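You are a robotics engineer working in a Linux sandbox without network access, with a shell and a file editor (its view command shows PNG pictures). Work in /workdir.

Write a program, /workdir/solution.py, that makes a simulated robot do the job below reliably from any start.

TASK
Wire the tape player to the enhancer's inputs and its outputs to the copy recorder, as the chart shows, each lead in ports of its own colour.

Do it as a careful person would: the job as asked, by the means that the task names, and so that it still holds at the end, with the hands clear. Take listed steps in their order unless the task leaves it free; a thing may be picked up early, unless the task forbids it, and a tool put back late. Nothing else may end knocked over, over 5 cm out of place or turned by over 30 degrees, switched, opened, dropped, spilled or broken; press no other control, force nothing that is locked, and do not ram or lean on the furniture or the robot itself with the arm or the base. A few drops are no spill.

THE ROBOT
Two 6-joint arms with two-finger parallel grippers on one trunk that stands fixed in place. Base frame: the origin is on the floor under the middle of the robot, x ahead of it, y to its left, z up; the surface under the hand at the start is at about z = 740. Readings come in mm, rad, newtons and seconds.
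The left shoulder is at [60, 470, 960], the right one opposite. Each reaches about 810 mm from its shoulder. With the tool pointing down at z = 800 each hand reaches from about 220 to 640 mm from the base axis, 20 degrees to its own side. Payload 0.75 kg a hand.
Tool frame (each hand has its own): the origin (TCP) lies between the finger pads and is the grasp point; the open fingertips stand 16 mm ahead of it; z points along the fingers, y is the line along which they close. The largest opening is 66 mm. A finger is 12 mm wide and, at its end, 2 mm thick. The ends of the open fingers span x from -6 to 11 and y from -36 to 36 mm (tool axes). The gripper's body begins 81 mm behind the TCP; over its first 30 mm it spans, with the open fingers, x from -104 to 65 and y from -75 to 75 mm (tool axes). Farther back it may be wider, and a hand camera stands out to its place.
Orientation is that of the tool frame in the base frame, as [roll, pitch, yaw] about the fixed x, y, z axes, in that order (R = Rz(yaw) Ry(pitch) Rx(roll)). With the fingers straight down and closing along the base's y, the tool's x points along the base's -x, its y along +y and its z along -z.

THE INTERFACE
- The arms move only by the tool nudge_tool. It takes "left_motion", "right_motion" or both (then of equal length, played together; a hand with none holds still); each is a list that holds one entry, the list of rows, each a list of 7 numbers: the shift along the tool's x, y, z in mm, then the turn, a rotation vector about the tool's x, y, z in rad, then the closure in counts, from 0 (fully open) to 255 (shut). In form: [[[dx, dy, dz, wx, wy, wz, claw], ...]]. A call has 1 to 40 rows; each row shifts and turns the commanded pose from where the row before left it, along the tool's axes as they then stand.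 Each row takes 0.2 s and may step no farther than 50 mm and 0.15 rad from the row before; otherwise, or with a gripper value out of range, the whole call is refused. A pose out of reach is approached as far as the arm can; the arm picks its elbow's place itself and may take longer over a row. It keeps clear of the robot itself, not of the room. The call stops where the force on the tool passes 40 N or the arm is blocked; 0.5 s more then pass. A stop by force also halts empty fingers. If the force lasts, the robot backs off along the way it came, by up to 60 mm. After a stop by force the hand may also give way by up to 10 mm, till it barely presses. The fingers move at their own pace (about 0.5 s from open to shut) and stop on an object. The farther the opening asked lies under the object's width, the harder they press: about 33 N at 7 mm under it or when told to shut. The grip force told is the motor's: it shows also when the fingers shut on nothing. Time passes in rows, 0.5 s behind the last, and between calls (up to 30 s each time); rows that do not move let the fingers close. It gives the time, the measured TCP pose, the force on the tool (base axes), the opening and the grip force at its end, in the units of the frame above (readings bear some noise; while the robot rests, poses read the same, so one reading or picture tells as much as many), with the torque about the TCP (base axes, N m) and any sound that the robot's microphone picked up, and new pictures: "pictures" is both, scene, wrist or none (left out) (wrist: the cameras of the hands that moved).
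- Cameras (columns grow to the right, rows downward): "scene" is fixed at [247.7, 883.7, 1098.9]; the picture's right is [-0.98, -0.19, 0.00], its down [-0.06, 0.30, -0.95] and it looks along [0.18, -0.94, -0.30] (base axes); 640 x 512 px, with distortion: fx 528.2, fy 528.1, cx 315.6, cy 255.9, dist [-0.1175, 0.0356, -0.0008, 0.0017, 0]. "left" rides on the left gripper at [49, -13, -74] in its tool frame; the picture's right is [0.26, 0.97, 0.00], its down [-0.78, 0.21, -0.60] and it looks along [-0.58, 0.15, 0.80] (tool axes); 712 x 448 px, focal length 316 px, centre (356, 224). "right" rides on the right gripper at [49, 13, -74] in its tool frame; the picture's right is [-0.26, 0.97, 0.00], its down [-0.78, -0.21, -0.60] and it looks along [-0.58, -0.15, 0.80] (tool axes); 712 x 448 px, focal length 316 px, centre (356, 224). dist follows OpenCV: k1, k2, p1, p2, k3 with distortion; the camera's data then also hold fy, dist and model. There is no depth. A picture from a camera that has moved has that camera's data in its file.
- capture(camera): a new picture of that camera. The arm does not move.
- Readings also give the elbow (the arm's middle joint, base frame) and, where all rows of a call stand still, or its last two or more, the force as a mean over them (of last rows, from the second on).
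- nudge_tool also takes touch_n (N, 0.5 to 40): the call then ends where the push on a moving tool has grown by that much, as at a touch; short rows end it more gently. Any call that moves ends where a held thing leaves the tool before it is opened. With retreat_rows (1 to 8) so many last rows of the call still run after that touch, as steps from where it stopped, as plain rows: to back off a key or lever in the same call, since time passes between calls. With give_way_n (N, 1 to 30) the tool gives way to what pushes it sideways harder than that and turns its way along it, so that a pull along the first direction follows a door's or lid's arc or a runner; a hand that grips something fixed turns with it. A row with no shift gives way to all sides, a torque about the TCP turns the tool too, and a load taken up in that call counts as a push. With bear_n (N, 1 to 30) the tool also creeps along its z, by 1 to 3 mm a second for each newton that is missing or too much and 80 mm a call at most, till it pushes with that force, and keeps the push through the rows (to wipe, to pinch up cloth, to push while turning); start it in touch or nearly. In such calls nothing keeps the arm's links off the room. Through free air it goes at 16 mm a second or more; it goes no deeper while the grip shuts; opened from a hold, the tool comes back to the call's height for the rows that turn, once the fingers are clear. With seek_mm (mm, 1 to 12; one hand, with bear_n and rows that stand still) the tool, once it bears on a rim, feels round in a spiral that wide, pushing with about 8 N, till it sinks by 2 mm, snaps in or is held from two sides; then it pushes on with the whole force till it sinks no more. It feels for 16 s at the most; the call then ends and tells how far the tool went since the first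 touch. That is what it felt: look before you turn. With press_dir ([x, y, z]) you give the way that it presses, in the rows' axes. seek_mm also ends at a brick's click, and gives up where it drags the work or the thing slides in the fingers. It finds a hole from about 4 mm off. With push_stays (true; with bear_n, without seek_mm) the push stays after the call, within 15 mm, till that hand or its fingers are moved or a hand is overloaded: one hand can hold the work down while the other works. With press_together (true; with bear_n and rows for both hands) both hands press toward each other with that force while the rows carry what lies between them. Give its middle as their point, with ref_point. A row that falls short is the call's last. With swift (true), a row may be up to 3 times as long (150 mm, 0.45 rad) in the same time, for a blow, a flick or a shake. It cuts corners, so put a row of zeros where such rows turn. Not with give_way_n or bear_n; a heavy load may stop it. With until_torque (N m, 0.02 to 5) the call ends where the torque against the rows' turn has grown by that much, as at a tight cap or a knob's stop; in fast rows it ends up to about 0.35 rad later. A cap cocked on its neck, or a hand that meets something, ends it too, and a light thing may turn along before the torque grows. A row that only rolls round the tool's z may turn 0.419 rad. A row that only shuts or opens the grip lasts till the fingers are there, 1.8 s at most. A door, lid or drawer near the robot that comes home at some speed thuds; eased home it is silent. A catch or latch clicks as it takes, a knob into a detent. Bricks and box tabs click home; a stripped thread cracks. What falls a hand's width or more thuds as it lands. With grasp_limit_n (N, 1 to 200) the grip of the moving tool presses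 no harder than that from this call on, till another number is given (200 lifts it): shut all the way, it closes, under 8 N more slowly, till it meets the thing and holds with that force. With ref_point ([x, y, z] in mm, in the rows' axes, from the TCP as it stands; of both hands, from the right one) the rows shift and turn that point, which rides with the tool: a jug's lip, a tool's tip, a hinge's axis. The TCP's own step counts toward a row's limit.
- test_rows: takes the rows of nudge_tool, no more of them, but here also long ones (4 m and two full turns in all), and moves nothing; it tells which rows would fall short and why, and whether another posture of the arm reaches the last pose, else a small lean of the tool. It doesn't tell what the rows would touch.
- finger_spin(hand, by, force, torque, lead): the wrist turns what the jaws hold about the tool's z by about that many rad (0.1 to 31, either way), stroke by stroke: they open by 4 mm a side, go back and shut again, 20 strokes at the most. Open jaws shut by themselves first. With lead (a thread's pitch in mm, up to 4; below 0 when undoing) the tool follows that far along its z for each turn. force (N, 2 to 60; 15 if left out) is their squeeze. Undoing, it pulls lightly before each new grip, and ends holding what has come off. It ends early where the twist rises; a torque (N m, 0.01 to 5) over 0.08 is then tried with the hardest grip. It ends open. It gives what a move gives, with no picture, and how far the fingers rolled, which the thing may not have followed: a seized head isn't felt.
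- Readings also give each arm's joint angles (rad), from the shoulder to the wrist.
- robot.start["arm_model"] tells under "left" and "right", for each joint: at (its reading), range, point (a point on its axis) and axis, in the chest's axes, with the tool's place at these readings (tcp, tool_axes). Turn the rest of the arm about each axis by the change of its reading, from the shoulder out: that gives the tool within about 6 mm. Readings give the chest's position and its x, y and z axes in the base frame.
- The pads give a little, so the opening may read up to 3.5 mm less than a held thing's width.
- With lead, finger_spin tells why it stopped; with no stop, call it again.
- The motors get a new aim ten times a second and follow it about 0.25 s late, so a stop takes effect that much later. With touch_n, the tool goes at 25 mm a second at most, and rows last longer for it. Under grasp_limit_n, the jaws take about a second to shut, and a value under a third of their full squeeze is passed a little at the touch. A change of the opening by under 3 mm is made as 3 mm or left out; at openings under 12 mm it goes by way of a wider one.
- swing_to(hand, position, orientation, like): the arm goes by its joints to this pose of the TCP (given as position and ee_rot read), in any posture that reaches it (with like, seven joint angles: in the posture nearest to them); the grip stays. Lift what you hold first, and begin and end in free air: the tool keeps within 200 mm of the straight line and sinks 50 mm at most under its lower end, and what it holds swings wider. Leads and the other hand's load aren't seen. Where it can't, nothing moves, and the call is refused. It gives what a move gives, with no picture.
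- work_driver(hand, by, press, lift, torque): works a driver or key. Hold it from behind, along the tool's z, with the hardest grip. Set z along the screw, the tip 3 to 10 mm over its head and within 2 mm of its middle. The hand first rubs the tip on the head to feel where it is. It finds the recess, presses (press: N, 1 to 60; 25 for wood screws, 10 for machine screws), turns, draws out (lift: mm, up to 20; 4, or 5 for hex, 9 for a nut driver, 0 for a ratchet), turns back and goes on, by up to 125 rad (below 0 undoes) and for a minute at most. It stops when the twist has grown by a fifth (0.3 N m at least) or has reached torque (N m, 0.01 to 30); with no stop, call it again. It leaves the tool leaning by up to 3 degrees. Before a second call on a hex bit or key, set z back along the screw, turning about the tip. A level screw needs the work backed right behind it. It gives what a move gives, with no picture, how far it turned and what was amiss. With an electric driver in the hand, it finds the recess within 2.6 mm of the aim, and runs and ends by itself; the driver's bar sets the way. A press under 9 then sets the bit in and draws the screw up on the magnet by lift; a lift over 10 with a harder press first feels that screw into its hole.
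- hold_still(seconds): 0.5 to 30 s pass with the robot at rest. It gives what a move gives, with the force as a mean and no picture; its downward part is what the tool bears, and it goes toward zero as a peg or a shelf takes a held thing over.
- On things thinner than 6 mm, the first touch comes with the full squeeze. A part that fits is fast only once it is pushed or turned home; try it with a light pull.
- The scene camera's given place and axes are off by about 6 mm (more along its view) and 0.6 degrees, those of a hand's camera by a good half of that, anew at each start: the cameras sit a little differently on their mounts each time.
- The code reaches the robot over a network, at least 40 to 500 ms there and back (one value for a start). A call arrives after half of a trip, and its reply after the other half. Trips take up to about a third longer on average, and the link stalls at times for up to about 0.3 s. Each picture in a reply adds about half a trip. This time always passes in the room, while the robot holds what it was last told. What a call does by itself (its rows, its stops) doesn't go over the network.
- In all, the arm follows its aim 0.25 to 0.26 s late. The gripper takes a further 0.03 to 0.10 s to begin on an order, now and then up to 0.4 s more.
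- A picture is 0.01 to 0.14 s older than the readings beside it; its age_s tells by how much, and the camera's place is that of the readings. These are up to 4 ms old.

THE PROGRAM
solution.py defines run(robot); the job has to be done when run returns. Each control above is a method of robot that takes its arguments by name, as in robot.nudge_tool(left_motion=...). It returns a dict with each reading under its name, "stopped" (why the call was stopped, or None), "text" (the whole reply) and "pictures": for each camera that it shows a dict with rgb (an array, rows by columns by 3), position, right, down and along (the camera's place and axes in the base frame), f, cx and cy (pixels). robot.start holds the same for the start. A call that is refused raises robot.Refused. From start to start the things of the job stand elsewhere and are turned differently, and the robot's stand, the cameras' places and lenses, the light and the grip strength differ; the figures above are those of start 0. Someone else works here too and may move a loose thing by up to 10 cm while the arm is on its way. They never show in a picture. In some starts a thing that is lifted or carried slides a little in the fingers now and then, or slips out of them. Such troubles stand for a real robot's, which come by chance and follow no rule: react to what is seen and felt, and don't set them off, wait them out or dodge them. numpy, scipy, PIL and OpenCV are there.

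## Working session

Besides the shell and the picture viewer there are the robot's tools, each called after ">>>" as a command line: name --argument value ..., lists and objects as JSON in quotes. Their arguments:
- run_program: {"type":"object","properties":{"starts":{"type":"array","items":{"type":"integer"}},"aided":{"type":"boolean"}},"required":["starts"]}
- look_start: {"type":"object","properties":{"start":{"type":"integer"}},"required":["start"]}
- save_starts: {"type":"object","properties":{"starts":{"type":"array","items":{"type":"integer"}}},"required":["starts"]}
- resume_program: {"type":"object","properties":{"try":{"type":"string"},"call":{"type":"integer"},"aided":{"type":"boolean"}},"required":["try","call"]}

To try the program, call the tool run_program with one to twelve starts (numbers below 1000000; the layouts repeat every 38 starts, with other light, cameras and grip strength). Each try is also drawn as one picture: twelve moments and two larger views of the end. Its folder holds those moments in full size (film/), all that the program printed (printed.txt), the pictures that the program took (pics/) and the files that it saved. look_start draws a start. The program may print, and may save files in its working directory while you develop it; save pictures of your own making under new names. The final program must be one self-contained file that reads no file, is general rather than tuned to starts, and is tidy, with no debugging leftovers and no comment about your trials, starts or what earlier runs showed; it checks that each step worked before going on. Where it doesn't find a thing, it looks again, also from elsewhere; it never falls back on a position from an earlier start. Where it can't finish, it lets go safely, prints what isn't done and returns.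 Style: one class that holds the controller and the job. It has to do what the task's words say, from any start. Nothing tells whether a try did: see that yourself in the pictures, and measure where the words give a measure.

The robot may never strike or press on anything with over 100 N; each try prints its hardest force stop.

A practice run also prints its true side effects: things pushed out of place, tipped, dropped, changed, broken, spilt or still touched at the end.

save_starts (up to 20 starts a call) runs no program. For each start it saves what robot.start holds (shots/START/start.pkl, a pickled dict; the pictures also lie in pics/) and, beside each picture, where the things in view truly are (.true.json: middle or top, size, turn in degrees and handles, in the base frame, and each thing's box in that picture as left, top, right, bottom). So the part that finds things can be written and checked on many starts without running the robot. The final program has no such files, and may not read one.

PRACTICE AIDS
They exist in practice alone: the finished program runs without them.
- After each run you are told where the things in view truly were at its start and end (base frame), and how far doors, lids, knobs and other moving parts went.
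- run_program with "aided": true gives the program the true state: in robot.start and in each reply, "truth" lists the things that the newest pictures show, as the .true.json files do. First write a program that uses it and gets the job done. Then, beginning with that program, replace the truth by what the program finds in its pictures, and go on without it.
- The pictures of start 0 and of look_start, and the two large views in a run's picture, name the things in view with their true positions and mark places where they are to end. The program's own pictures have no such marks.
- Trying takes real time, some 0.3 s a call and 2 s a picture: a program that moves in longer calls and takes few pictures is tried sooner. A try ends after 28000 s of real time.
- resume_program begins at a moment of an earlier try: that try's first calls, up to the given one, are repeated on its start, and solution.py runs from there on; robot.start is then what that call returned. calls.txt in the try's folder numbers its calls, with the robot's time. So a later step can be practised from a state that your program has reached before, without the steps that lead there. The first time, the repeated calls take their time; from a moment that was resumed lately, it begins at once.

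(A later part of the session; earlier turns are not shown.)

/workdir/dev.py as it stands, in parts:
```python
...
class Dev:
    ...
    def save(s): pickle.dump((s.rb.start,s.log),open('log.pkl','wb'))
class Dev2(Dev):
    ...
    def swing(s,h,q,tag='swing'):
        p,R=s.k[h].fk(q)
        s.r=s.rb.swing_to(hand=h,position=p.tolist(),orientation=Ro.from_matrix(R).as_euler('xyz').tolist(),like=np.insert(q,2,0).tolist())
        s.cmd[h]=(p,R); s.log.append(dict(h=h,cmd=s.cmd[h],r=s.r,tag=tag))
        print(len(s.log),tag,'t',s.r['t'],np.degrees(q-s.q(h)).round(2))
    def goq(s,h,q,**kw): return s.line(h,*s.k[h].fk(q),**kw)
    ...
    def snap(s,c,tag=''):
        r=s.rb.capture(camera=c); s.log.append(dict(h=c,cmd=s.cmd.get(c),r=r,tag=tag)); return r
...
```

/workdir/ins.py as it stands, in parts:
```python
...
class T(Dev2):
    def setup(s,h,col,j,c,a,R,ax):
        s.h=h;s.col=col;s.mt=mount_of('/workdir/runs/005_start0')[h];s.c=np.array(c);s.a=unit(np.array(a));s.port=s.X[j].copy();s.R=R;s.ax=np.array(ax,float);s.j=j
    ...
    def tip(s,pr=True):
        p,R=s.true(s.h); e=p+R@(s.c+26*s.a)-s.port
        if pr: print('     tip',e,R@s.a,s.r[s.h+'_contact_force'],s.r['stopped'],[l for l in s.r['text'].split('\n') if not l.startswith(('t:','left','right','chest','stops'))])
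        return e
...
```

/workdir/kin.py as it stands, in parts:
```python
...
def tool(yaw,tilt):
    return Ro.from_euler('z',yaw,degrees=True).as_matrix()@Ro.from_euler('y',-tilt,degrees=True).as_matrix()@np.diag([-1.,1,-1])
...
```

```bash
cd /workdir; cat kin.py dev.py ins.py solution.py
```

```text
import numpy as np
from scipy.spatial.transform import Rotation as Ro
def Rm(e): return Ro.from_euler('xyz',e).as_matrix()
def rot(v): return Ro.from_rotvec(v).as_matrix()
def tool(yaw,tilt):
    return Ro.from_euler('z',yaw,degrees=True).as_matrix()@Ro.from_euler('y',-tilt,degrees=True).as_matrix()@np.diag([-1.,1,-1])
IDX=[0,1,3,4,5,6]
def axrot(a,t):
    K=np.array([[0,-a[2],a[1]],[a[2],0,-a[0]],[-a[1],a[0],0]])
    return np.eye(3)+np.sin(t)*K+(1-np.cos(t))*K@K
class Kin:
    def __init__(s,start,h):
        m=start['arm_model'][h]
        s.at=np.array(m['at'])[IDX]; s.rng=np.array(m['range'])[IDX]
        c=np.array([0,0,960.])
        s.pt=np.array(m['point'])[IDX]+c; s.ax=np.array(m['axis'])[IDX]; s.ax/=np.linalg.norm(s.ax,axis=1)[:,None]
        s.tcp=np.array(m['tcp'])+c; s.R=Ro.from_matrix(np.array(m['tool_axes']).T).as_matrix()
    def fk(s,q,full=False):
        R=np.eye(3);t=np.zeros(3);P=[];A=[]
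        for i in range(6):
            P.append(R@s.pt[i]+t);A.append(R@s.ax[i])
            Ri=axrot(s.ax[i],q[i]-s.at[i])
            t=t+R@(s.pt[i]-Ri@s.pt[i]);R=R@Ri
        p=R@s.tcp+t
        if full: return p,R@s.R,np.array(P),np.array(A)
        return p,R@s.R
    def jac(s,q):
        p,R,P,A=s.fk(q,True)
        return p,R,np.vstack([np.cross(A,p-P).T,A.T])
    def ik(s,p,R,q0,it=40):
        q=np.array(q0,float)
        W=np.array([1,1,1,200,200,200.])
        for _ in range(it):
            pp,RR,J=s.jac(q)
            e=np.r_[p-pp,Ro.from_matrix(R@RR.T).as_rotvec()]*W
            if np.linalg.norm(e)<0.02: return q,True
            J=J*W[:,None]
            dq=np.linalg.solve(J.T@J+25*np.eye(6),J.T@e)
            dq*=min(1,0.4/np.abs(dq).max())
            q=np.clip(q+dq,s.rng[:,0],s.rng[:,1])
        return q,np.linalg.norm(e)<0.5
def Rax(i,t):
    t=np.asarray(t,float);M=np.zeros(t.shape+(3,3));j,k=(i+1)%3,(i+2)%3
    M[...,i,i]=1;M[...,j,j]=M[...,k,k]=np.cos(t);M[...,k,j]=np.sin(t);M[...,j,k]=-np.sin(t);return M
R0=np.array([[0,0,1.],[0,1,0],[-1,0,0]])
L1,L2,L3,B=305.9,300.0,199.7,0.1958
def cfk(h,q):
    s=-1 if h=='left' else 1;q=np.asarray(q);ph=q[...,1]+q[...,2]-np.pi/2
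    r=L1*np.sin(q[...,1]+B)+L2*np.cos(ph);z=L1*np.cos(q[...,1]+B)-L2*np.sin(ph)
    R=Rax(2,s*q[...,0])@Rax(1,ph)@Rax(0,s*q[...,3])@Rax(1,q[...,4])@Rax(0,s*q[...,5])@R0
    return np.stack([60+r*np.cos(q[...,0]),-s*470+s*r*np.sin(q[...,0]),960+z],-1)+L3*R[...,2],R
def cik(h,p,R):
    s=-1 if h=='left' else 1
    w=p-L3*R[:,2]-[60,-s*470,960];r=np.hypot(w[0],w[1]);d=np.linalg.norm(w);az=np.arctan2(w[1],w[0])
    if d>L1+L2: return []
    a=np.arccos((L1*L1+d*d-L2*L2)/(2*L1*d));b=np.arccos((L2*L2+d*d-L1*L1)/(2*L2*d));el=np.arctan2(w[2],r)
    q2=np.pi/2-el-a-B;ph=b-el
    M=(Rax(2,az)@Rax(1,ph)).T@R@R0.T
    return [np.array([s*az,q2,ph+np.pi/2-q2,s*np.arctan2(f*M[1,0],-f*M[2,0]),f*np.arccos(M[0,0]),s*np.arctan2(f*M[0,1],f*M[0,2])]) for f in (1,-1)]
import numpy as np, pickle, time
from kin import *
HOME={'left':np.array([0.5,0.1,1.5,0,1.5,0.5]),'right':np.array([0.5,0.1,1.5,0,1.5,0.5])}
class Dev:
    def __init__(s,robot):
        s.rb=robot; s.r=robot.start; s.log=[]
        s.k={h:Kin(robot.start,h) for h in ('left','right')}
        s.cmd={h:(np.array(robot.start[h+'_position']),Rm(robot.start[h+'_ee_rot'])) for h in s.k}
        s.claw={h:0 for h in s.k}
    def q(s,h): return np.array(s.r[h+'_joint angles'])[IDX]
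    def pose(s,h): return np.array(s.r[h+'_position']),Rm(s.r[h+'_ee_rot'])
    def rows(s,h,poses,claw=None):
        if claw is not None: s.claw[h]=claw
        p0,R0=s.cmd[h]; rows=[]
        for p,R in poses:
            rows.append([*map(float,R0.T@(p-p0)),*map(float,Ro.from_matrix(R0.T@R).as_rotvec()),int(s.claw[h])]); p0,R0=p,R
        s.cmd[h]=(p0,R0)
        return rows
    def send(s,h,rows,pic='none',tag='',**kw):
        for i in range(0,len(rows),40):
            s.r=s.rb.nudge_tool(**{h+'_motion':[rows[i:i+40]]},pictures=pic if i+40>=len(rows) else 'none',**kw)
        s.log.append(dict(h=h,cmd=s.cmd[h],r=s.r,tag=tag))
        p,R=s.pose(h)
        extra=[l for l in s.r['text'].split('\n') if not any(l.startswith(a) for a in ('t:','left_','right_','chest','left joints allow','right joints allow'))]
        print(len(s.log),tag,h,'t',s.r['t'],'p',p.round(1),'err',np.round(p-s.cmd[h][0],1),np.round(np.degrees(Ro.from_matrix(R@s.cmd[h][1].T).as_rotvec()),1),'F',s.r[h+'_contact_force'],'w',s.r[h+'_grip_width'],s.r['stopped'],extra)
        return s.r
    def line(s,h,p,R=None,claw=None,step=30,**kw):
        p0,R0=s.cmd[h]; p=np.array(p,float); R=R0 if R is None else R
        rv=Ro.from_matrix(R0.T@R).as_rotvec()
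        n=int(max(1,np.ceil(np.linalg.norm(p-p0)/step),np.ceil(np.linalg.norm(rv)/0.12)))
        return s.send(h,s.rows(h,[(p0+(p-p0)*i/n,R0@rot(rv*i/n)) for i in range(1,n+1)],claw),**kw)
    def joint(s,h,q,claw=None,**kw):
        k=s.k[h]; q0,_=k.ik(*s.cmd[h],s.q(h))
        n=int(np.ceil(max(np.abs(q-q0).max()/0.12,1)))
        while True:
            P=[k.fk(q0+(q-q0)*i/n) for i in range(n+1)]
            if all(np.linalg.norm(a[0]-b[0])<40 and Ro.from_matrix(a[1].T@b[1]).magnitude()<0.14 for a,b in zip(P,P[1:])): break
            n+=1
        return s.send(h,s.rows(h,P[1:],claw),**kw)
    def save(s): pickle.dump((s.rb.start,s.log),open('log.pkl','wb'))
class Dev2(Dev):
    def __init__(s,robot,run):
        import os
        st=pickle.load(open(run+'/log.pkl','rb'))[0]
        s.rb=robot; s.r=robot.start; s.log=[]
        s.k={h:Kin(st,h) for h in ('left','right')}
        s.cmd={h:(np.array(robot.start[h+'_position']),Rm(robot.start[h+'_ee_rot'])) for h in s.k}
        s.claw={h:0 if robot.start[h+'_grip_width']>60 else 255 for h in s.k}
        s.X,par,_=pickle.load(open(run+'/fit.pkl','rb'))
        s.off={h:np.radians(par[i][:6]) for i,h in enumerate(('left','right'))}
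    def true(s,h): return s.k[h].fk(s.q(h)+s.off[h])
    def ikt(s,h,p,R,q0=None):
        q,ok=s.k[h].ik(np.array(p,float),R,s.q(h) if q0 is None else q0); assert ok,(p,q)
        return q-s.off[h]
    def swing(s,h,q,tag='swing'):
        p,R=s.k[h].fk(q)
        s.r=s.rb.swing_to(hand=h,position=p.tolist(),orientation=Ro.from_matrix(R).as_euler('xyz').tolist(),like=np.insert(q,2,0).tolist())
        s.cmd[h]=(p,R); s.log.append(dict(h=h,cmd=s.cmd[h],r=s.r,tag=tag))
        print(len(s.log),tag,'t',s.r['t'],np.degrees(q-s.q(h)).round(2))
    def goq(s,h,q,**kw): return s.line(h,*s.k[h].fk(q),**kw)
    def fine(s,h,q,n=3,**kw):
        qc=q.copy()
        for i in range(n):
            s.goq(h,qc,**(kw if i==n-1 else {})); e=q-s.q(h)
            print('     fine',np.degrees(e).round(2),(s.k[h].fk(q)[0]-s.pose(h)[0]).round(1))
            qc=qc+e
    def snap(s,c,tag=''):
        r=s.rb.capture(camera=c); s.log.append(dict(h=c,cmd=s.cmd.get(c),r=r,tag=tag)); return r
from vis import *
def mount_of(run):
    from fit import Prob
    p=Prob(run); _,par,_=pickle.load(open(run+'/fit.pkl','rb'))
    return {h:(p.mount[h][0]+par[i][6:9],rot(np.radians(par[i][9:12]))@p.mount[h][1]) for i,h in enumerate(('left','right'))}
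def inhand(rgb,col,mt,c0,th):
    def tp(x):
        t=np.radians(th+6*x[3]); return c0+x[:3]*[3,2,3],unit(np.array([-np.cos(t),0.04*x[4],np.sin(t)]))
    def pose(x):
        c,a=tp(x); return mt[1].T@(c-mt[0]),mt[1].T@a
    x,s,_=fit_plug(member(rgb,col),pose,5,(16,12,7,5,3,2,2))
    return *tp(x),s,crop(rgb,*pose(x))
def aim(a,axis,R):
    v=np.cross(R@a,axis); return rot(v/max(np.linalg.norm(v),1e-9)*np.arctan2(np.linalg.norm(v),(R@a)@axis))@R
def inhand(rgb,col,mt,c0,th):
    def tp(x):
        t=np.radians(th+6*x[3]); return c0+x[:3]*[3,2,3],unit(np.array([-np.cos(t),0.04*x[4],np.sin(t)]))
    def pose(x):
        c,a=tp(x); return mt[1].T@(c-mt[0]),mt[1].T@a
    x,s,info=fit_plug2(amount(rgb,col),pose,np.zeros(5),(9,7,5,3,2,2))
    return *tp(x),s,crop2(rgb,*pose(x),info)
import sys
from dev import *
from ports import find_discs
KP=np.array([43,265,227,10.3,37.1,10.4])
class T(Dev2):
    def setup(s,h,col,j,c,a,R,ax):
        s.h=h;s.col=col;s.mt=mount_of('/workdir/runs/005_start0')[h];s.c=np.array(c);s.a=unit(np.array(a));s.port=s.X[j].copy();s.R=R;s.ax=np.array(ax,float);s.j=j
    def look(s,tag,upd=True):
        h=s.h;r=s.snap(h,tag); rgb=r['pictures'][h]['rgb']; c1,a1,sc,im=inhand(rgb,s.col,s.mt,s.c,np.degrees(np.arcsin(s.a[2]))); cv2.imwrite(f'in_{tag}.png',im); print('inhand',c1,np.degrees(np.arcsin(a1)),round(sc,2),'tip',c1+26*a1)
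        if upd: s.c,s.a=c1,a1
        p,R=s.true(h); o=p+R@s.mt[0];E=[]
        for e in find_discs(rgb):
            v=R@s.mt[1]@np.r_[(e['c']-CC)/F,1]; X=o+v*((s.port-o)@s.ax)/(v@s.ax); j=np.linalg.norm(s.X[:12]-X,axis=1).argmin()
            if np.linalg.norm(X-s.X[j])<5: E.append(X-s.X[j])
        print('   discs',*E,'est',p+R@(c1+a1)-s.port,'truth',[(np.array(t['centre'])-s.port,t['tilt']) for t in r.get('truth',[]) if t['name']==s.col+' plug' and np.linalg.norm(t['centre']-p)<40])
        return E
    def Q(s,gap,off=0):
        R=aim(s.a,s.ax,s.R); return cik(s.h,s.port+off-gap*s.ax-R@(s.c+26*s.a),R)[0]-s.off[s.h]
    def tip(s,pr=True):
        p,R=s.true(s.h); e=p+R@(s.c+26*s.a)-s.port
        if pr: print('     tip',e,R@s.a,s.r[s.h+'_contact_force'],s.r['stopped'],[l for l in s.r['text'].split('\n') if not l.startswith(('t:','left','right','chest','stops'))])
        return e
    def play(s,qs,claw=None,**kw):
        s.r=s.rb.nudge_tool(**{s.h+'_motion':[s.rows(s.h,[s.k[s.h].fk(q) for q in qs],claw)]},**kw)
    def align(s,gap,off=0,tol=0.8):
        h=s.h;dq=s.Q(gap+20)-s.Q(gap)
        back=np.where(dq>0,1,-1)*np.maximum(np.abs(dq),np.radians([0.9,2.6,1.9,1.2,1.0,1.2]))
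        lag=np.radians([0,2.0,.5,0,0,0]) if s.ax[2] else np.radians([0,1,.5,0,0,0])
        for i in range(10):
            q=s.Q(gap+(10 if i==0 else 0),off);dn=q-lag
            s.play([dn+back,dn+back,dn+back/2,dn]); e=s.tip()-off
            lag+=(s.q(h)-q)*(1 if i<2 else 0.5)
            if i>0 and np.linalg.norm(e-(e@s.ax)*s.ax)<tol: break
        print('lag',np.degrees(lag),'back',np.degrees(back)); s.lag=lag
import sys; sys.path.insert(0,'/workdir')
from ins import *
def run(robot):
    sys.stdout=open('out.txt','w',buffering=1)
    np.set_printoptions(precision=2,suppress=True,linewidth=200)
    d=T(robot,'/workdir/runs/005_start0'); h='left'
    d.setup(h,'red',5,[3.5,0,13.7],[-.74,0,.67],tool(160,-50),[0,0,-1])
    try:
        d.swing(h,d.Q(130)); E=d.look('a')
        d.goq(h,d.Q(75)); E+=d.look('b',False); d.port+=np.mean(E,0)
        d.align(7)
        d.look('c',False)
        d.r=robot.nudge_tool(left_motion=[[[0]*6+[255]]*5],bear_n=20,seek_mm=4,press_dir=d.a.tolist()); print(d.r['t']); d.tip(); print(d.r['text'][-600:])
        d.look('d',False); d.snap('scene')
    finally: d.save()
```

```bash
cd /workdir; cat ports.py vis.py calib.py fit.py mont.py show.py
```

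```text
import numpy as np, cv2
def sample(img,xy):
    xy=np.asarray(xy,np.float32)
    sh=xy.shape[:-1]
    m=xy.reshape(-1,sh[-1] if len(sh)>1 else 1,2) if len(sh)>1 else xy.reshape(1,-1,2)
    o=cv2.remap(img,m[...,0],m[...,1],cv2.INTER_LINEAR,borderMode=cv2.BORDER_REPLICATE)
    return o.reshape(sh+img.shape[2:])
def colour_of(c):
    r,g,b=c/max(c[0],1)
    if g<0.42: return 'red'
    return 'yellow' if b<0.45*g else 'white'
def find_discs(rgb):
    img=rgb.astype(np.float32); red=cv2.GaussianBlur(img[...,0],(0,0),0.6)
    out=[]
    ang=np.linspace(0,2*np.pi,40,endpoint=False); U=np.c_[np.cos(ang),np.sin(ang)]
    for th in (45,60,80,105,135,170,210):
        cs,hi=cv2.findContours((red>th).astype(np.uint8),cv2.RETR_CCOMP,cv2.CHAIN_APPROX_NONE)
        for c,h in zip(cs,hi[0] if cs else []):
            if h[3]>=0 or not 24<len(c)<420: continue
            (x,y),(a,b),t=cv2.fitEllipse(c)
            if not (6<min(a,b) and 11<max(a,b)<130 and min(a,b)>0.33*max(a,b)): continue
            t=np.radians(t); A=np.array([[np.cos(t),-np.sin(t)],[np.sin(t),np.cos(t)]])@np.diag([a/2+.5,b/2+.5])
            ctr=np.array([x,y])
            rr=np.linalg.norm((c[:,0]-ctr)@np.linalg.inv(A).T,axis=1)
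            if rr.std()*np.sqrt(a*b)/2>0.45+0.006*max(a,b): continue
            if any(np.linalg.norm(o['c']-ctr)<min(a,b)/2 for o in out): continue
            ring=lambda k:sample(img,ctr+k*U@A.T)
            inner=np.median(np.vstack([ring(.84),ring(.45)]),0); outer=np.percentile(ring(1.3)[:,0],75)
            if inner[0]<1.5*outer or np.percentile(ring(.42)[:,0],25)<0.55*inner[0]: continue
            hole=np.vstack([ring(0)[:1],ring(.08),ring(.16)])[:,0].min()
            if hole>0.85*inner[0]: continue
            ks=np.linspace(0.8,1.25,19)
            prof=sample(red,ctr+ks[None,:,None]*(U@A.T)[:,None,:])
            g=np.clip(-np.diff(prof,axis=1),0,None)**2+1e-6
            k=(g*(ks[1:]+ks[:-1])/2).sum(1)/g.sum(1)
            pts=ctr+k[:,None]*U@A.T
            (x,y),(a,b),t=cv2.fitEllipse(pts.astype(np.float32))
            out.append(dict(c=np.array([x,y]),ax=(a,b),t=t,col=colour_of(inner),pts=pts,rgb=inner,hole=hole/inner[0]))
    return out
import numpy as np, cv2
from ports import sample
F=315.6;CC=np.array([356.,224.])
def unit(v): return v/np.linalg.norm(v,axis=-1,keepdims=True)
def ramp(x,a,b): return np.clip((x-a)/(b-a),0,1)
def member(rgb,col):
    im=cv2.GaussianBlur(rgb.astype(np.float32),(0,0),0.7)+4
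    r,g,b=im[...,0],im[...,1],im[...,2]
    T=np.median(r[r>35])
    if col=='red': return ramp(g/r,0.6,0.4)*ramp(r,25,55)
    if col=='yellow': return ramp(b/g,0.58,0.36)*ramp(g/r,0.55,0.65)*ramp(r,40,80)
    return ramp(g/r,0.76,0.86)*ramp(b/r,0.52,0.66)*ramp(r,45,90)
def px(X): return X[...,:2]/X[...,2:]*F+CC
def outline(c,a):
    """points on the silhouette of the body, camera frame"""
    e1=unit(-(c-(c@a)*a)); e2=np.cross(a,e1); D=np.linalg.norm(c-(c@a)*a)
    t0=np.arccos(min(6.5/D,1))
    pts=[];tan=[]
    for sg in (1,-1):
        n=np.cos(t0)*e1+sg*np.sin(t0)*e2
        for s in np.linspace(-11,11,9): pts.append(c+s*a+6.5*n); tan.append(a)
    for s in (13,-13):
        facing=(c+s*a)@a*s<0
        for t in (np.linspace(t0+.15,2*np.pi-t0-.15,13) if facing else np.linspace(-t0+.15,t0-.15,13)):
            pts.append(c+s*a+6.3*(np.cos(t)*e1+np.sin(t)*e2)); tan.append(-np.sin(t)*e1+np.cos(t)*e2)
    pts,tan=np.array(pts),np.array(tan)
    u=px(pts); t=unit(px(pts+.1*tan)-u); n=np.c_[t[:,1],-t[:,0]]
    n*=np.sign(((u-px(c))*n).sum(1))[:,None]
    return u,n
def fit_plug(m,pose,nx,iters=(7,5,3,2,2)):
    x=np.zeros(nx)
    for reach in iters:
        u,n=outline(*pose(x))
        s=np.arange(-reach-2,reach+2.1,0.5)
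        pr=sample(m,u[:,None]+s[None,:,None]*n[:,None])
        g=(pr[:,:-4]-pr[:,4:])*(1-0.3*np.abs(s[2:-2])/reach); k=g.argmax(1); best=g.max(1)
        w=np.clip(g-0.5*best[:,None],0,None)*(np.abs(s[2:-2]-s[2:-2][k][:,None])<2)+1e-9
        d=(w*s[2:-2]).sum(1)/w.sum(1); ok=best>0.25
        J=np.array([((outline(*pose(x+1e-2*e))[0]-u)*n).sum(1)/1e-2 for e in np.eye(nx)]).T
        dx=np.zeros(nx)
        for _ in range(4):
            W=ok/(1+((d-J@dx)/(0.35*reach))**2)/0.7**2
            dx=np.linalg.solve(J.T@(J*W[:,None])+np.eye(nx),J.T@(W*d)-x)
        x=x+dx
    e=d-J@dx
    return x,np.mean(ok&(np.abs(e)<1)),(u,n,d,ok)
def draw(im,c,a,o,sc):
    u,n=outline(c,a)
    for p in u: cv2.circle(im,tuple(((p-o+.5)*sc).astype(int)),2,(0,255,0),-1)
    for s,col in ((26,(255,255,0)),(-22,(255,0,255))): cv2.circle(im,tuple(((px(c+s*a)-o+.5)*sc).astype(int)),3,col,-1)
    return im
def crop(rgb,c,a,W=50,sc=4):
    o=np.clip((px(c)-W).astype(int),0,None)
    im=(255*(rgb[o[1]:o[1]+2*W,o[0]:o[0]+2*W,::-1]/255.)**.7).astype('uint8')
    return draw(cv2.resize(im,None,fx=sc,fy=sc,interpolation=cv2.INTER_CUBIC),c,a,o,sc)
def amount(rgb,col):
    im=cv2.GaussianBlur(rgb.astype(np.float32),(0,0),0.6)
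    r,g,b=im[...,0],im[...,1],im[...,2]
    if col=='red': return np.sqrt(np.clip(r-1.45*g,0,None)+10)
    if col=='yellow': return np.sqrt(np.clip(g-1.5*b,0,None)+10)
    return np.sqrt(b+10)
def outline2(c,a):
    e1=unit(-(c-(c@a)*a)); e2=np.cross(a,e1); D=np.linalg.norm(c-(c@a)*a)
    t0=np.arccos(min(6.5/D,1))
    P=[];T=[];S=[]
    def arc(s,r,ts,sg):
        for t in ts:
            n=np.cos(t)*e1+np.sin(t)*e2
            P.append(c+s*a+r*n); T.append(-np.sin(t)*e1+np.cos(t)*e2); S.append(sg*n)
    for sg in (1,-1):
        n=np.cos(t0)*e1+sg*np.sin(t0)*e2
        for s in np.linspace(-11,11,9): P.append(c+s*a+6.5*n); T.append(a); S.append(n)
    arc(RF[0],RF[1],np.linspace(-t0+.15,t0-.15,13),1)
    for sg in (1,-1): arc(-RF[0],RF[1],sg*np.linspace(t0+.1,2.45,6),1)
    arc(-13,RB,np.linspace(-1.6,1.6,13),-1)
    P,T,S=np.array(P),np.array(T),np.array(S)
    u=px(P); t=unit(px(P+.1*T)-u); n=np.c_[t[:,1],-t[:,0]]
    n*=np.sign(((px(P+.1*S)-u)*n).sum(1))[:,None]
    return u,n
RF=(12.7,6.4);RB=3.7
def fit_plug2(m,pose,x,iters=(7,5,3,2,2)):
    nx=len(x)
    for reach in iters:
        u,n=outline2(*pose(x))
        s=np.arange(-reach-1,reach+1.1,0.5)
        pr=sample(m,u[:,None]+s[None,:,None]*n[:,None]); s=s[2:-2]
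        g=(pr[:,:-4]-pr[:,4:])*(1-0.3*np.abs(s)/reach); k=g.argmax(1); best=g.max(1)
        w=np.clip(g-0.5*best[:,None],0,None)*(np.abs(s-s[k][:,None])<2)+1e-9
        d=(w*s).sum(1)/w.sum(1); ok=ramp(best,0.3,1.2)
        J=np.array([((outline2(*pose(x+1e-2*e))[0]-u)*n).sum(1)/1e-2 for e in np.eye(nx)]).T
        dx=np.zeros(nx)
        for _ in range(4):
            W=ok/(1+((d-J@dx)/(0.3*reach))**2)/0.7**2
            dx=np.linalg.solve(J.T@(J*W[:,None])+np.eye(nx),J.T@(W*d)-x)
        x=x+dx
    e=d-J@dx
    return x,np.mean(ok*(np.abs(e)<1)),(u,n,d,ok)
def crop2(rgb,c,a,info,W=45,sc=5):
    o=np.clip((px(c)-W).astype(int),0,None)
    im=(255*(rgb[o[1]:o[1]+2*W,o[0]:o[0]+2*W,::-1]/255.)**.7).astype('uint8')
    im=cv2.resize(im,None,fx=sc,fy=sc,interpolation=cv2.INTER_CUBIC)
    for p in outline2(c,a)[0]: cv2.circle(im,tuple(((p-o+.5)*sc).astype(int)),2,(0,255,0),-1)
    u,n,d,ok=info
    for p in (u+n*d[:,None])[ok>.3]: cv2.circle(im,tuple(((p-o+.5)*sc).astype(int)),1,(255,0,0),-1)
    for s,col in ((26,(255,255,0)),(-22,(255,0,255))): cv2.circle(im,tuple(((px(c+s*a)-o+.5)*sc).astype(int)),3,col,-1)
    return im
import pickle,sys,cv2
from kin import *
from ports import *
from scipy.optimize import least_squares
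np.set_printoptions(precision=2,suppress=True,linewidth=170)
def load(run):
    s,L=pickle.load(open(run+'/log.pkl','rb'))
    K={h:Kin(s,h) for h in ('left','right')}
    V=[];truth={}
    for i,l in enumerate(L):
        r=l['r']
        for t in r.get('truth',[]):
            if 'plug' in t['name']: truth[(t['name'][:-5],*t['centre'])]=t
        for h,p in r['pictures'].items():
            if h=='scene': continue
            q=np.array(r[h+'_joint angles'])[IDX]
            C=np.array([p['right'],p['down'],p['along']]).T
            Rr=Rm(r[h+'_ee_rot'])
            V.append(dict(h=h,q=q,qc=K[h].ik(*l['cmd'],q)[0],C=C,pos=p['position'],rgb=p['rgb'],discs=find_discs(p['rgb']),mp=Rr.T@(p['position']-r[h+'_position']),mR=Rr.T@C,f=p['f']))
    return s,K,V,truth
def blobs(v,col,P):
    x=v['C'].T@(P-v['pos'])
    if x[2]<50 or x[2]>330: return None
    u=x[:2]/x[2]*v['f']+(356,224); s=v['f']/x[2]
    im=cv2.GaussianBlur(v['rgb'],(0,0),0.7).astype(float); r,g,b=im[...,0]+1,im[...,1],im[...,2]
    m={'red':(g/r<0.36)&(r>70),'yellow':(g/r>0.62)&(b/r<0.3)&(r>95),'white':(g/r>0.8)&(b/r>0.6)&(r>120)}[col].astype(np.uint8)
    k=int(7*s)|1
    m=cv2.morphologyEx(m,cv2.MORPH_OPEN,cv2.getStructuringElement(cv2.MORPH_ELLIPSE,(k,k)))
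    n,lab,st,ce=cv2.connectedComponentsWithStats(m)
    dark=cv2.erode((im.max(2)<25).astype(np.uint8),np.ones((7,7)))
    for i in range(1,n):
        if np.linalg.norm(ce[i]-u)<45 and 230<st[i,4]/s/s<480 and st[i,0]>2 and st[i,1]>2 and st[i,0]+st[i,2]<710 and not (cv2.dilate((lab==i).astype(np.uint8),np.ones((13,13)))&dark).any(): return ce[i]
if __name__=='__main__':
    s,K,V,truth=load(sys.argv[1])
    pts=[]
    for v in V:
        for d in v['discs']:
            z=v['f']*20/max(d['ax']); d['P']=v['pos']+v['C']@np.r_[(d['c']-(356,224))/v['f'],1]*z
            if z<250: pts.append((d['col'],d['P']))
    cl=[]
    for col in ('red','yellow','white'):
        P=np.array([p for c,p in pts if c==col])
        for _ in range(4):
            D=np.linalg.norm(P[:,None]-P[None],axis=2)<30; i=D.sum(1).argmax()
            c=np.median(P[D[i]],0); cl.append((col,c)); P=P[np.linalg.norm(P-c,axis=1)>40]
    cl.sort(key=lambda a:-a[1][1])
    for c in cl: print(c)
    obs=[]
    pl=list(truth)
    for i,v in enumerate(V):
        for d in v['discs']:
            e=[np.linalg.norm(d['P']-c) if col==d['col'] else 1e9 for col,c in cl]
            if min(e)<40: obs.append((i,int(np.argmin(e)),*d['c'],max(d['ax'])))
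        for j,t in enumerate(pl):
            u=blobs(v,t[0],np.array(t[1:]))
            if u is not None: obs.append((i,12+j,*u,0))
    for v in V: del v['rgb']
    pickle.dump((K,V,np.array(obs),cl,pl),open(sys.argv[1]+'/cal.pkl','wb'))
    print(len(obs),len(pl))
import pickle,sys
from kin import *
np.set_printoptions(precision=2,suppress=True,linewidth=170)
def fkN(k,Q):
    N=len(Q);R=np.tile(np.eye(3),(N,1,1));t=np.zeros((N,3));P=[];A=[]
    for i in range(6):
        P.append(R@k.pt[i]+t);A.append(R@k.ax[i])
        a=k.ax[i];Km=np.array([[0,-a[2],a[1]],[a[2],0,-a[0]],[-a[1],a[0],0]]);th=(Q[:,i]-k.at[i])[:,None,None]
        Ri=np.eye(3)+np.sin(th)*Km+(1-np.cos(th))*(Km@Km)
        t=t+np.einsum('nij,nj->ni',R,k.pt[i]-Ri@k.pt[i]);R=R@Ri
    return R@k.tcp+t,R@k.R
def gtorque(k,q):
    p,R,P,A=k.fk(q,True)
    ms=[(0.8,(P[1]*.35+P[2]*.65),1),(0.75,(P[2]+P[4])/2,3),(0.85,P[4]+(p-P[4])*0.45+R@[-12,0,0],5)]
    return np.array([sum(m*9.81e-3*A[j]@np.cross(c-P[j],[0,0,-1.]) for m,c,n in ms if j<=n) for j in range(6)])
def lm(res,x,nobs,c=3,it=12):
    for _ in range(it):
        r=res(x);J=np.array([(res(x+1e-4*e)-r)/1e-4 for e in np.eye(len(x))]).T
        w=np.ones(len(r));e2=(r[:2*nobs].reshape(-1,2)**2).sum(1);w[:2*nobs]=np.repeat(1/(1+e2/c/c),2)
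        x=x-np.linalg.solve(J.T@(J*w[:,None])+1e-6*np.eye(len(x)),J.T@(w*r))
    return x
class Prob:
    def __init__(s,run):
        s.K,s.V,obs,cl,pl=pickle.load(open(run+'/cal.pkl','rb'));V=s.V
        s.cols=['yellow','white','red','white','yellow','red','yellow','red','white','red','yellow','white']
        s.X0=np.array([c for _,c in cl]+[t[1:] for t in pl]);s.X=s.X0.copy();s.pobs=obs[obs[:,1]>=12];s.obs=s.pobs
        s.Q=np.array([v['q'] for v in V]);s.T=np.array([gtorque(s.K[v['h']],v['q']) for v in V]);s.D=np.degrees([v['qc']-v['q'] for v in V])
        s.side=np.array([v['h']=='right' for v in V]).astype(int)
        s.mount={h:(np.mean([v['mp'] for v in V if v['h']==h],0),Ro.from_matrix([v['mR'] for v in V if v['h']==h]).mean().as_matrix()) for h in s.K}
        s.par=np.zeros((2,30))
    def cams(s,par):
        pos=np.zeros((len(s.V),3));C=np.zeros((len(s.V),3,3))
        for j,h in enumerate(('left','right')):
            a=par[j];m=s.side==j
            p,R=fkN(s.K[h],s.Q[m]+np.radians(a[:6]+a[12:18]*(s.T[m]-[0,7,3.4,0,0,0])+a[18:24]*np.tanh(s.T[m]/0.02)*[0,0,0,1,1,1]+a[24:30]*np.clip(s.D[m],-1.5,1.5)))
            pos[m]=p+R@(s.mount[h][0]+a[6:9]);C[m]=R@rot(np.radians(a[9:12]))@s.mount[h][1]
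        return pos,C
    def err(s,par,X):
        pos,C=s.cams(par);vi=s.obs[:,0].astype(int);li=s.obs[:,1].astype(int)
        x=np.einsum('nij,ni->nj',C[vi],X[li]-pos[vi]); s.z=x[:,2]
        return x[:,:2]/x[:,2:]*315.6+(356,224)-s.obs[:,2:4]
    def solve(s,use,c=3):
        sig=np.r_[[3]*6,[3]*3,[.4]*3,np.array([1,1,1,5,5,5])*use[0]+1e-5,[1*use[1]+1e-5]*6,[1*use[2]+1e-5]*6];n=s.X.size
        w=np.where(s.obs[:,1]<12,1.5,0.5)[:,None]
        def res(x):
            return np.r_[(s.err(x[n:].reshape(2,-1)*sig,s.X0+x[:n].reshape(-1,3))*w).ravel(),x[:36]*1e-3,x[36:n]*3,x[n:]]
        x=lm(res,np.r_[(s.X-s.X0).ravel(),np.clip(s.par/sig,-4,4).ravel()],len(s.obs),c)
        s.X=s.X0+x[:n].reshape(-1,3);s.par=x[n:].reshape(2,-1)*sig
        e=np.linalg.norm(s.err(s.par,s.X),axis=1);m=s.obs[:,1]<12
        if m.any(): print(use,len(e),'ports',np.percentile(e[m],[50,90]),'plugs',np.percentile(e[~m],[50,90]))
    def assoc(s,first=False):
        pos,C=s.cams(s.par);D=[]
        for i,v in enumerate(s.V):
            for d in v['discs']:
                ray=np.r_[(d['c']-(356,224))/315.6,1];z=315.6*22/min(max(d['ax']),1e3)
                D.append((i,d,pos[i]+C[i]@ray*z,z))
        if first:
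            cl=[]
            for col in ('red','yellow','white'):
                P=np.array([p for i,d,p,z in D if d['col']==col and z<300])
                for _ in range(4):
                    M=np.linalg.norm(P[:,None]-P[None],axis=2)<25; i=M.sum(1).argmax()
                    c=np.median(P[M[i]],0); cl.append(c); P=P[np.linalg.norm(P-c,axis=1)>50]
            cl.sort(key=lambda a:-a[1]);s.X0[:12]=s.X[:12]=cl
        o=[]
        for i,d,p,z in D:
            e=[np.linalg.norm(p-s.X[j]) if s.cols[j]==d['col'] else 1e9 for j in range(12)]
            if min(e)<45: o.append((i,np.argmin(e),*d['c'],max(d['ax'])))
        s.obs=np.vstack([o,s.pobs])
    def show(s):
        for a in s.par: print('  off',a[:6],'mnt',a[6:12],'\n    flex',a[12:18],'lash',a[21:24],'fr',a[24:])
if __name__=='__main__':
    p=Prob(sys.argv[1])
    p.solve([0,0,0],20);p.assoc(True);p.solve([0,0,0],20);p.assoc();p.solve([0,0,0],5);p.show()
    for use in ([1,0,0],[1,1,0],[1,1,1]): p.assoc();p.solve(use);p.show()
    print(p.X[:12].T);print(np.linalg.norm(np.diff(p.X[:12],axis=0),axis=1))
    print('dia',np.median((p.obs[:,4]*p.z/315.6)[(p.obs[:,1]<12)&(np.linalg.norm(p.obs[:,2:4]-(356,224),axis=1)<90)]))
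    pickle.dump((p.X,p.par,p.obs),open(sys.argv[1]+'/fit.pkl','wb'))
import cv2,sys,numpy as np
def mont(files,out,cols=3,scale=1.0,labels=None):
    ims=[]
    for i,f in enumerate(files):
        im=cv2.imread(f) if isinstance(f,str) else f
        im=cv2.resize(im,None,fx=scale,fy=scale,interpolation=cv2.INTER_AREA if scale<1 else cv2.INTER_CUBIC) if scale!=1 else im.copy()
        if labels is not None: cv2.putText(im,str(labels[i]),(5,18),0,0.6,(0,255,0),2)
        ims.append(im)
    h=max(i.shape[0] for i in ims);w=max(i.shape[1] for i in ims)
    rows=(len(ims)+cols-1)//cols
    M=np.zeros((rows*h,cols*w,3),np.uint8)
    for k,i in enumerate(ims):
        M[(k//cols)*h:(k//cols)*h+i.shape[0],(k%cols)*w:(k%cols)*w+i.shape[1]]=i
    cv2.imwrite(out,M)
import sys,pickle,glob
from mont import *
run=sys.argv[1]; s,L=pickle.load(open(run+'/log.pkl','rb'))
ims=[];lab=[]
for i,l in enumerate(L):
    for c,p in l['r']['pictures'].items():
        ims.append((255*(p['rgb'][...,::-1]/255.)**0.7).astype('uint8'));lab.append(f"{i+1} {l['tag']}")
sel=eval(sys.argv[2]) if len(sys.argv)>2 else range(len(ims))
mont([ims[i] for i in sel],'v/a.png',3,0.9,[lab[i] for i in sel]); print(len(ims))
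```

```bash
cd /workdir; cat runs/010_start0/out.txt; ls runs/010_start0 runs/010_start0/pics; cat runs/010_start0/calls.txt | tail -30 | cut -c1-200
```

```text
1 swing t 27.9 [-0.19 -2.38 -0.14 -0.28 -0.57 -0.62]
inhand [ 3.29  0.1  14.51] [-48.38  -0.05  41.62] 0.82 tip [-16.14   0.07  31.78]
   discs [-0.37 -0.69  0.01] est [ -3.44   1.15 122.93] truth [(array([ -5.36,   2.91, 128.02]), 2)]
3  left t 29.3 p [548.   -4.2 885.9] err [-3.4  1.4 -9.6] [0.7 0.9 0. ] F [0.7, -2.7, 1.0] w 11.2 None ['stops so far: 1, the hardest at 47 N']
inhand [ 3.39  0.21 14.56] [-48.45   0.5   41.55] 0.84 tip [-16.07   0.44  31.81]
   discs [-0.49 -0.14  0.33] est [-3.34  1.62 89.73] truth [(array([-5.36,  2.91, 94.02]), 0)]
     tip [ 5.25 -0.12 36.08] [ 0.01 -0.02 -1.  ] [1.8, -1.5, 2.0] None []
     tip [-1.07 -0.31  6.01] [-0.   -0.01 -1.  ] [-2.1, 2.6, 1.7] None []
     tip [0.11 0.03 6.72] [ 0.    0.01 -1.  ] [0.7, -1.6, 2.0] None []
lag [-0.27  0.41  0.65 -0.1  -0.01  0.39] back [-0.9  -2.6  -1.9   2.54  1.45 -2.99]
inhand [ 3.2   0.27 13.68] [-51.09   1.52  38.87] 0.86 tip [-17.03   0.96  30.  ]
   discs [-0.48  0.14  0.17] est [-0.73 -0.07 32.2 ] truth [(array([-0.93,  1.33, 36.85]), 2)]
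43.9
     tip [  3.41  -0.52 -15.25] [ 0.05 -0.01 -1.  ] [-1.3, 0.6, 2.4] stopped in row 5 (left hand): it sank and bears again, or is held from two sides; the commanded pose is now the measured one ['the left tool went since the first touch: [1.5, -0.6, -10.3]', 'heard: snap', 'stopped in row 5 (left hand): it sank and bears again, or is held from two sides; the commanded pose is now the measured one']
.09, 0.54]
right_moment: [-0.01, 0.06, 0.0]
right_grip_width: 66.1
right_grasp_force: 0.1
right_joint angles: [-0.098, -0.187, 0.0, 1.71, 0.002, 1.593, -0.098]
right_elbow: [63.0, -470.0, 1266.0]
left joints allow a turn about the tool's z of: [1.222, -4.712]
the left tool went since the first touch: [1.5, -0.6, -10.3]
chest position: [-0.1, 0.2, 960.2]
chest axes: [[1.0, 0.0, 0.0001], [0.0, 1.0, 0.0], [-0.0001, 0.0, 1.0]]
heard: snap
stops so far: 1, the hardest at 47 N
stopped in row 5 (left hand): it sank and bears again, or is held from two sides; the commanded pose is now the measured one
inhand [ 3.59 -0.06 13.12] [-56.46  -0.76  33.53] 0.91 tip [-18.08  -0.4   27.48]
   discs [-1.34  2.3   0.18] est [ 1.33  0.33 10.83] truth [(array([ 1.07,  0.33, 15.85]), 2)]
runs/010_start0:
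calls.txt
film
film.png
in_a.png
in_b.png
in_c.png
in_d.png
log.pkl
out.txt
pics
printed.txt
solution.py

runs/010_start0/pics:
026_left.json
026_left.png
026_scene.json
026_scene.png
028_left.json
028_left.png
030_left.json
030_left.png
035_left.json
035_left.png
038_left.json
038_left.png
039_scene.json
039_scene.png
3 4.0 s capture
4 7.1 s nudge_tool
5 7.2 s capture
6 10.2 s nudge_tool
7 12.7 s swing_to
8 12.8 s capture
9 13.8 s nudge_tool
10 14.7 s nudge_tool
11 15.5 s nudge_tool
12 16.8 s nudge_tool
13 17.6 s nudge_tool
14 18.5 s nudge_tool
15 19.2 s nudge_tool
16 20.1 s nudge_tool
17 21.0 s nudge_tool
18 21.8 s nudge_tool
19 21.9 s capture
20 23.0 s nudge_tool
21 24.4 s nudge_tool
22 27.9 s swing_to
23 28.0 s capture
24 29.3 s nudge_tool
25 29.3 s capture
26 30.9 s nudge_tool
27 32.5 s nudge_tool
28 34.0 s nudge_tool
29 34.1 s capture
30 43.9 s nudge_tool
31 44.0 s capture
32 44.2 s capture
```

View /workdir/start0/pics/000_scene.png

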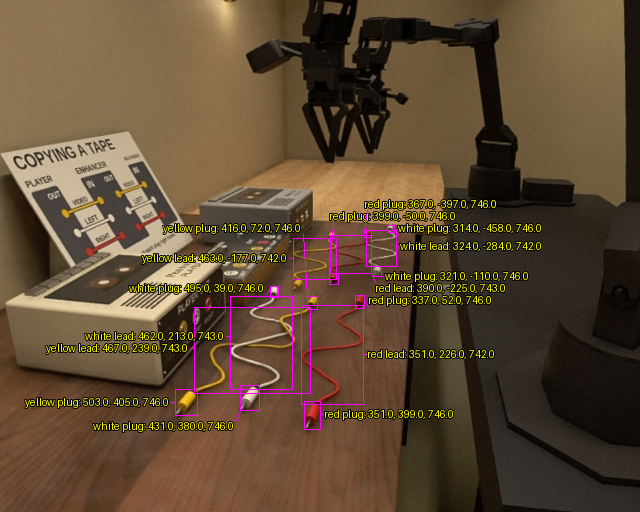

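View /workdir/start0/pics/000_left.png

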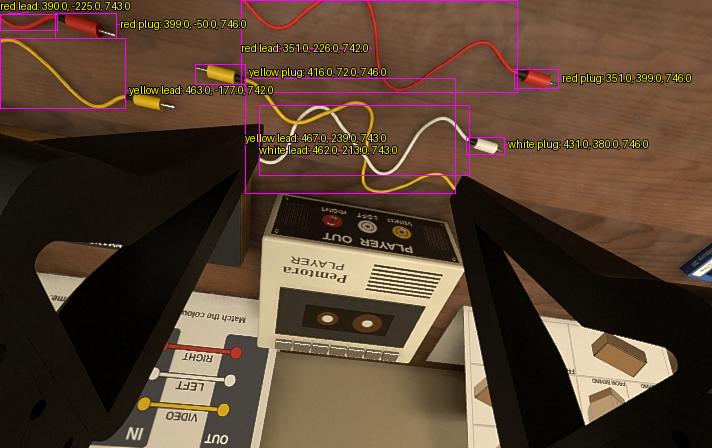

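View /workdir/start0/pics/000_right.png

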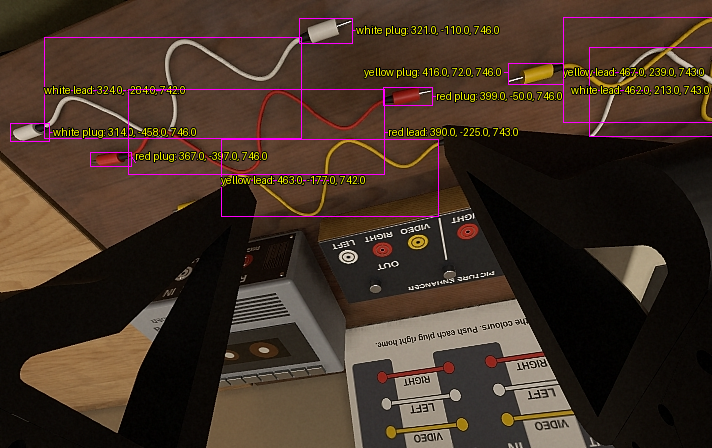

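```bash
cd /workdir; cat > solution.py <<'E'
import sys; sys.path.insert(0,'/workdir')
from ins import *
def run(robot):
    sys.stdout=open('out.txt','w',buffering=1)
    np.set_printoptions(precision=2,suppress=True,linewidth=200)
    d=T(robot,'/workdir/runs/005_start0'); h='left'
    d.setup(h,'red',5,[3.5,0,13.1],[-.83,0,.55],tool(160,-50),[0,0,-1])
    def tr(r): print('   TRUTH',[t for t in r.get('truth',[]) if t['name']=='red plug' and np.linalg.norm(t['centre']-d.port)<60])
    try:
        tr(d.snap(h))
        d.r=robot.nudge_tool(left_motion=[[[0]*6+[255]]*8],bear_n=28,press_dir=d.a.tolist()); print(d.r['t']); d.tip()
        tr(d.snap(h))
        d.r=robot.nudge_tool(left_motion=[[[0]*6+[150]]*4]); d.tip(); d.claw[h]=150
        tr(d.snap(h))
        q=d.q(h); d.cmd[h]=d.k[h].fk(q-np.radians([0,1.4,.6,0,0,0]))
        d.r=robot.nudge_tool(left_motion=[[[0,0,-15,0,0,0,150]]*5]); d.tip()
        tr(d.snap(h))
        for R,p in ((tool(180,-50),[520,-16,830]),(tool(180,-80),[500,-16,860]),(tool(-30,45),[520,10,800]),(tool(-60,45),[540,20,810])):
            for q in cik(h,np.array(p,float)+[0,0,0],R):
                print(q)
            q=cik(h,np.array(p,float),R)[0]-d.off[h]-np.radians([0,1.4,.6,0,0,0])
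            d.swing(h,cik(h,np.array(p,float)+[-40,30,100],R)[0]); d.goq(h,q,claw=0); tr(d.snap(h)); d.swing(h,cik(h,np.array(p,float)+[-40,30,100],R)[0])
        d.snap('scene')
    finally: d.save()
E
```

```text
(no output)
```

>>> resume_program --try "runs/010_start0" --call 32 --aided true

```text
start 0: the program ran to its end; ended at 69 s after 24 calls; force stops 1, the hardest at 40 N; side effects: none; picture: runs/011_start0/film.png
truly, at the start (base frame, mm): red lead middle [351.0, 226.0, 742.0]; red plug middle [351.0, 399.0, 746.0], turned 165.0 degrees; red plug middle [337.0, 52.0, 746.0], turned 166.0 degrees; yellow lead middle [467.0, 239.0, 743.0]; yellow plug middle [503.0, 405.0, 746.0], turned 169.0 degrees; yellow plug middle [416.0, 72.0, 746.0], turned 177.0 degrees; white lead middle [462.0, 213.0, 743.0]; white plug middle [431.0, 380.0, 746.0], turned -1.0 degrees; white plug middle [495.0, 39.0, 746.0], turned -177.0 degrees; white lead middle [324.0, -284.0, 742.0]; white plug middle [321.0, -110.0, 746.0], turned 11.0 degrees; white plug middle [314.0, -458.0, 746.0], turned 11.0 degrees; red lead middle [390.0, -225.0, 743.0]; red plug middle [399.0, -50.0, 746.0], turned 7.0 degrees; red plug middle [367.0, -397.0, 746.0], turned -7.0 degrees; yellow lead middle [463.0, -177.0, 742.0]
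truly, at the end (base frame, mm): red lead middle [553.0, 77.0, 796.0]; red plug middle [456.0, 189.0, 747.0], turned 0.0 degrees; red plug middle [561.0, -15.0, 801.0], turned 155.0 degrees; yellow lead middle [473.0, 234.0, 744.0]; yellow plug middle [503.0, 405.0, 747.0], turned 160.0 degrees; yellow plug middle [417.0, 69.0, 747.0], turned 161.0 degrees; white lead middle [465.0, 212.0, 743.0]; white plug middle [432.0, 380.0, 747.0], turned 6.0 degrees; white plug middle [495.0, 39.0, 746.0], turned -177.0 degrees; white lead middle [324.0, -284.0, 742.0]; white plug middle [321.0, -110.0, 746.0], turned 11.0 degrees; white plug middle [314.0, -458.0, 746.0], turned 11.0 degrees; red lead middle [390.0, -225.0, 743.0]; red plug middle [399.0, -50.0, 746.0], turned 7.0 degrees; red plug middle [367.0, -397.0, 746.0], turned -7.0 degrees; yellow lead middle [463.0, -177.0, 742.0]
```

```bash
cd /workdir; R=$(ls -d runs/*|tail -1); cut -c1-420 $R/out.txt; python3 show.py $R
```

```text
   TRUTH [{'name': 'red plug', 'centre': [562.0, -16.0, 801.0], 'size': [13.0, 13.0, 50.0], 'yaw': 156.0, 'tilt': 2, 'foot_top_z': [776.0, 826.0]}]
46.5
     tip [  1.58  -0.7  -12.9 ] [-0.06  0.02 -1.  ] [-3.4, 3.2, 4.0] stopped in row 7 (left hand): the force on the tool passed its limit at 40 N (the readings are from after the stop); the commanded pose is now the measured one ['stopped in row 7 (left hand): the force on the tool passed its limit at 40 N (the readings are from after the stop); the commanded pose is now the measured one']
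   TRUTH [{'name': 'red plug', 'centre': [563.0, -16.0, 801.0], 'size': [13.0, 13.0, 50.0], 'yaw': 155.0, 'tilt': 5, 'foot_top_z': [776.0, 827.0]}]
     tip [  1.2   -1.56 -13.1 ] [-0.06  0.02 -1.  ] [2.0, -3.4, -1.1] None []
   TRUTH [{'name': 'red plug', 'centre': [561.0, -15.0, 801.0], 'size': [13.0, 13.0, 50.0], 'yaw': 155.0, 'tilt': 1, 'foot_top_z': [776.0, 827.0]}]
     tip [-54.53  19.34  24.01] [-0.07  0.03 -1.  ] [5.4, -6.9, -3.7] None []
   TRUTH [{'name': 'red plug', 'centre': [561.0, -15.0, 801.0], 'size': [13.0, 13.0, 50.0], 'yaw': 155.0, 'tilt': 1, 'foot_top_z': [776.0, 827.0]}]
[ 1.01  1.06  0.84 -0.94  0.93 -1.67]
[ 1.01  1.06  0.84  2.21 -0.93  1.47]
5 swing t 51.4 [ 0.17 -2.05 -1.3   0.17  0.36 -0.54]
6  left t 52.9 p [519.9 -13.3 840.2] err [ -5.2   1.3 -12.7] [ 1.3  1.2 -0.1] F [-6.3, 9.7, 2.1] w 65.5 None ['stops so far: 2, the hardest at 47 N']
   TRUTH [{'name': 'red plug', 'centre': [561.0, -15.0, 801.0], 'size': [13.0, 13.0, 50.0], 'yaw': 155.0, 'tilt': 1, 'foot_top_z': [776.0, 827.0]}]
8 swing t 54.2 [ 0.17 -2.28  0.02 -0.23  0.13 -0.37]
[ 1.11  1.06  1.08 -1.67  1.09 -1.02]
[ 1.11  1.06  1.08  1.47 -1.09  2.12]
9 swing t 55.8 [ 0.25 -2.09  0.14 -0.72  0.2   0.41]
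10  left t 57.2 p [501.2 -10.5 870.6] err [ -4.    3.1 -13.1] [ 1.4  1.3 -0. ] F [-4.4, 8.0, 2.2] w 65.5 None ['stops so far: 2, the hardest at 47 N']
   TRUTH [{'name': 'red plug', 'centre': [561.0, -15.0, 801.0], 'size': [13.0, 13.0, 50.0], 'yaw': 155.0, 'tilt': 1, 'foot_top_z': [776.0, 827.0]}]
12 swing t 58.5 [ 0.19 -2.09  0.26 -0.43  0.31 -0.39]
[ 0.86  0.87  1.3  -0.83  0.32  1.04]
[ 0.86  0.87  1.3   2.31 -0.32 -2.1 ]
13 swing t 60.8 [-0.34 -2.11 -0.04  0.36 -0.4   0.26]
14  left t 62.3 p [519.8  14.9 809.8] err [ -8.2   4.5 -12.9] [ 1.3  1.1 -0.2] F [-4.4, 4.5, 3.0] w 65.5 None ['stops so far: 2, the hardest at 47 N']
   TRUTH [{'name': 'red plug', 'centre': [561.0, -15.0, 801.0], 'size': [13.0, 13.0, 50.0], 'yaw': 155.0, 'tilt': 1, 'foot_top_z': [776.0, 827.0]}]
16 swing t 63.6 [ 0.29 -2.11 -0.15  0.65  0.4  -1.06]
[ 0.68  0.87  1.24  0.78  0.38 -1.01]
[ 0.68  0.87  1.24 -2.36 -0.38  2.13]
17 swing t 65.9 [-0.32 -1.69 -0.94  1.21 -0.15 -1.35]
18  left t 67.4 p [537.2  20.8 820.9] err [ -7.9   3.  -12.6] [ 1.1  1.3 -0.5] F [-6.7, 5.2, 2.4] w 65.5 None ['stops so far: 2, the hardest at 47 N']
   TRUTH [{'name': 'red plug', 'centre': [561.0, -15.0, 801.0], 'size': [13.0, 13.0, 50.0], 'yaw': 155.0, 'tilt': 1, 'foot_top_z': [776.0, 827.0]}]
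20 swing t 68.7 [ 0.25 -2.09  0.04 -0.22 -0.04  0.6 ]
9
```

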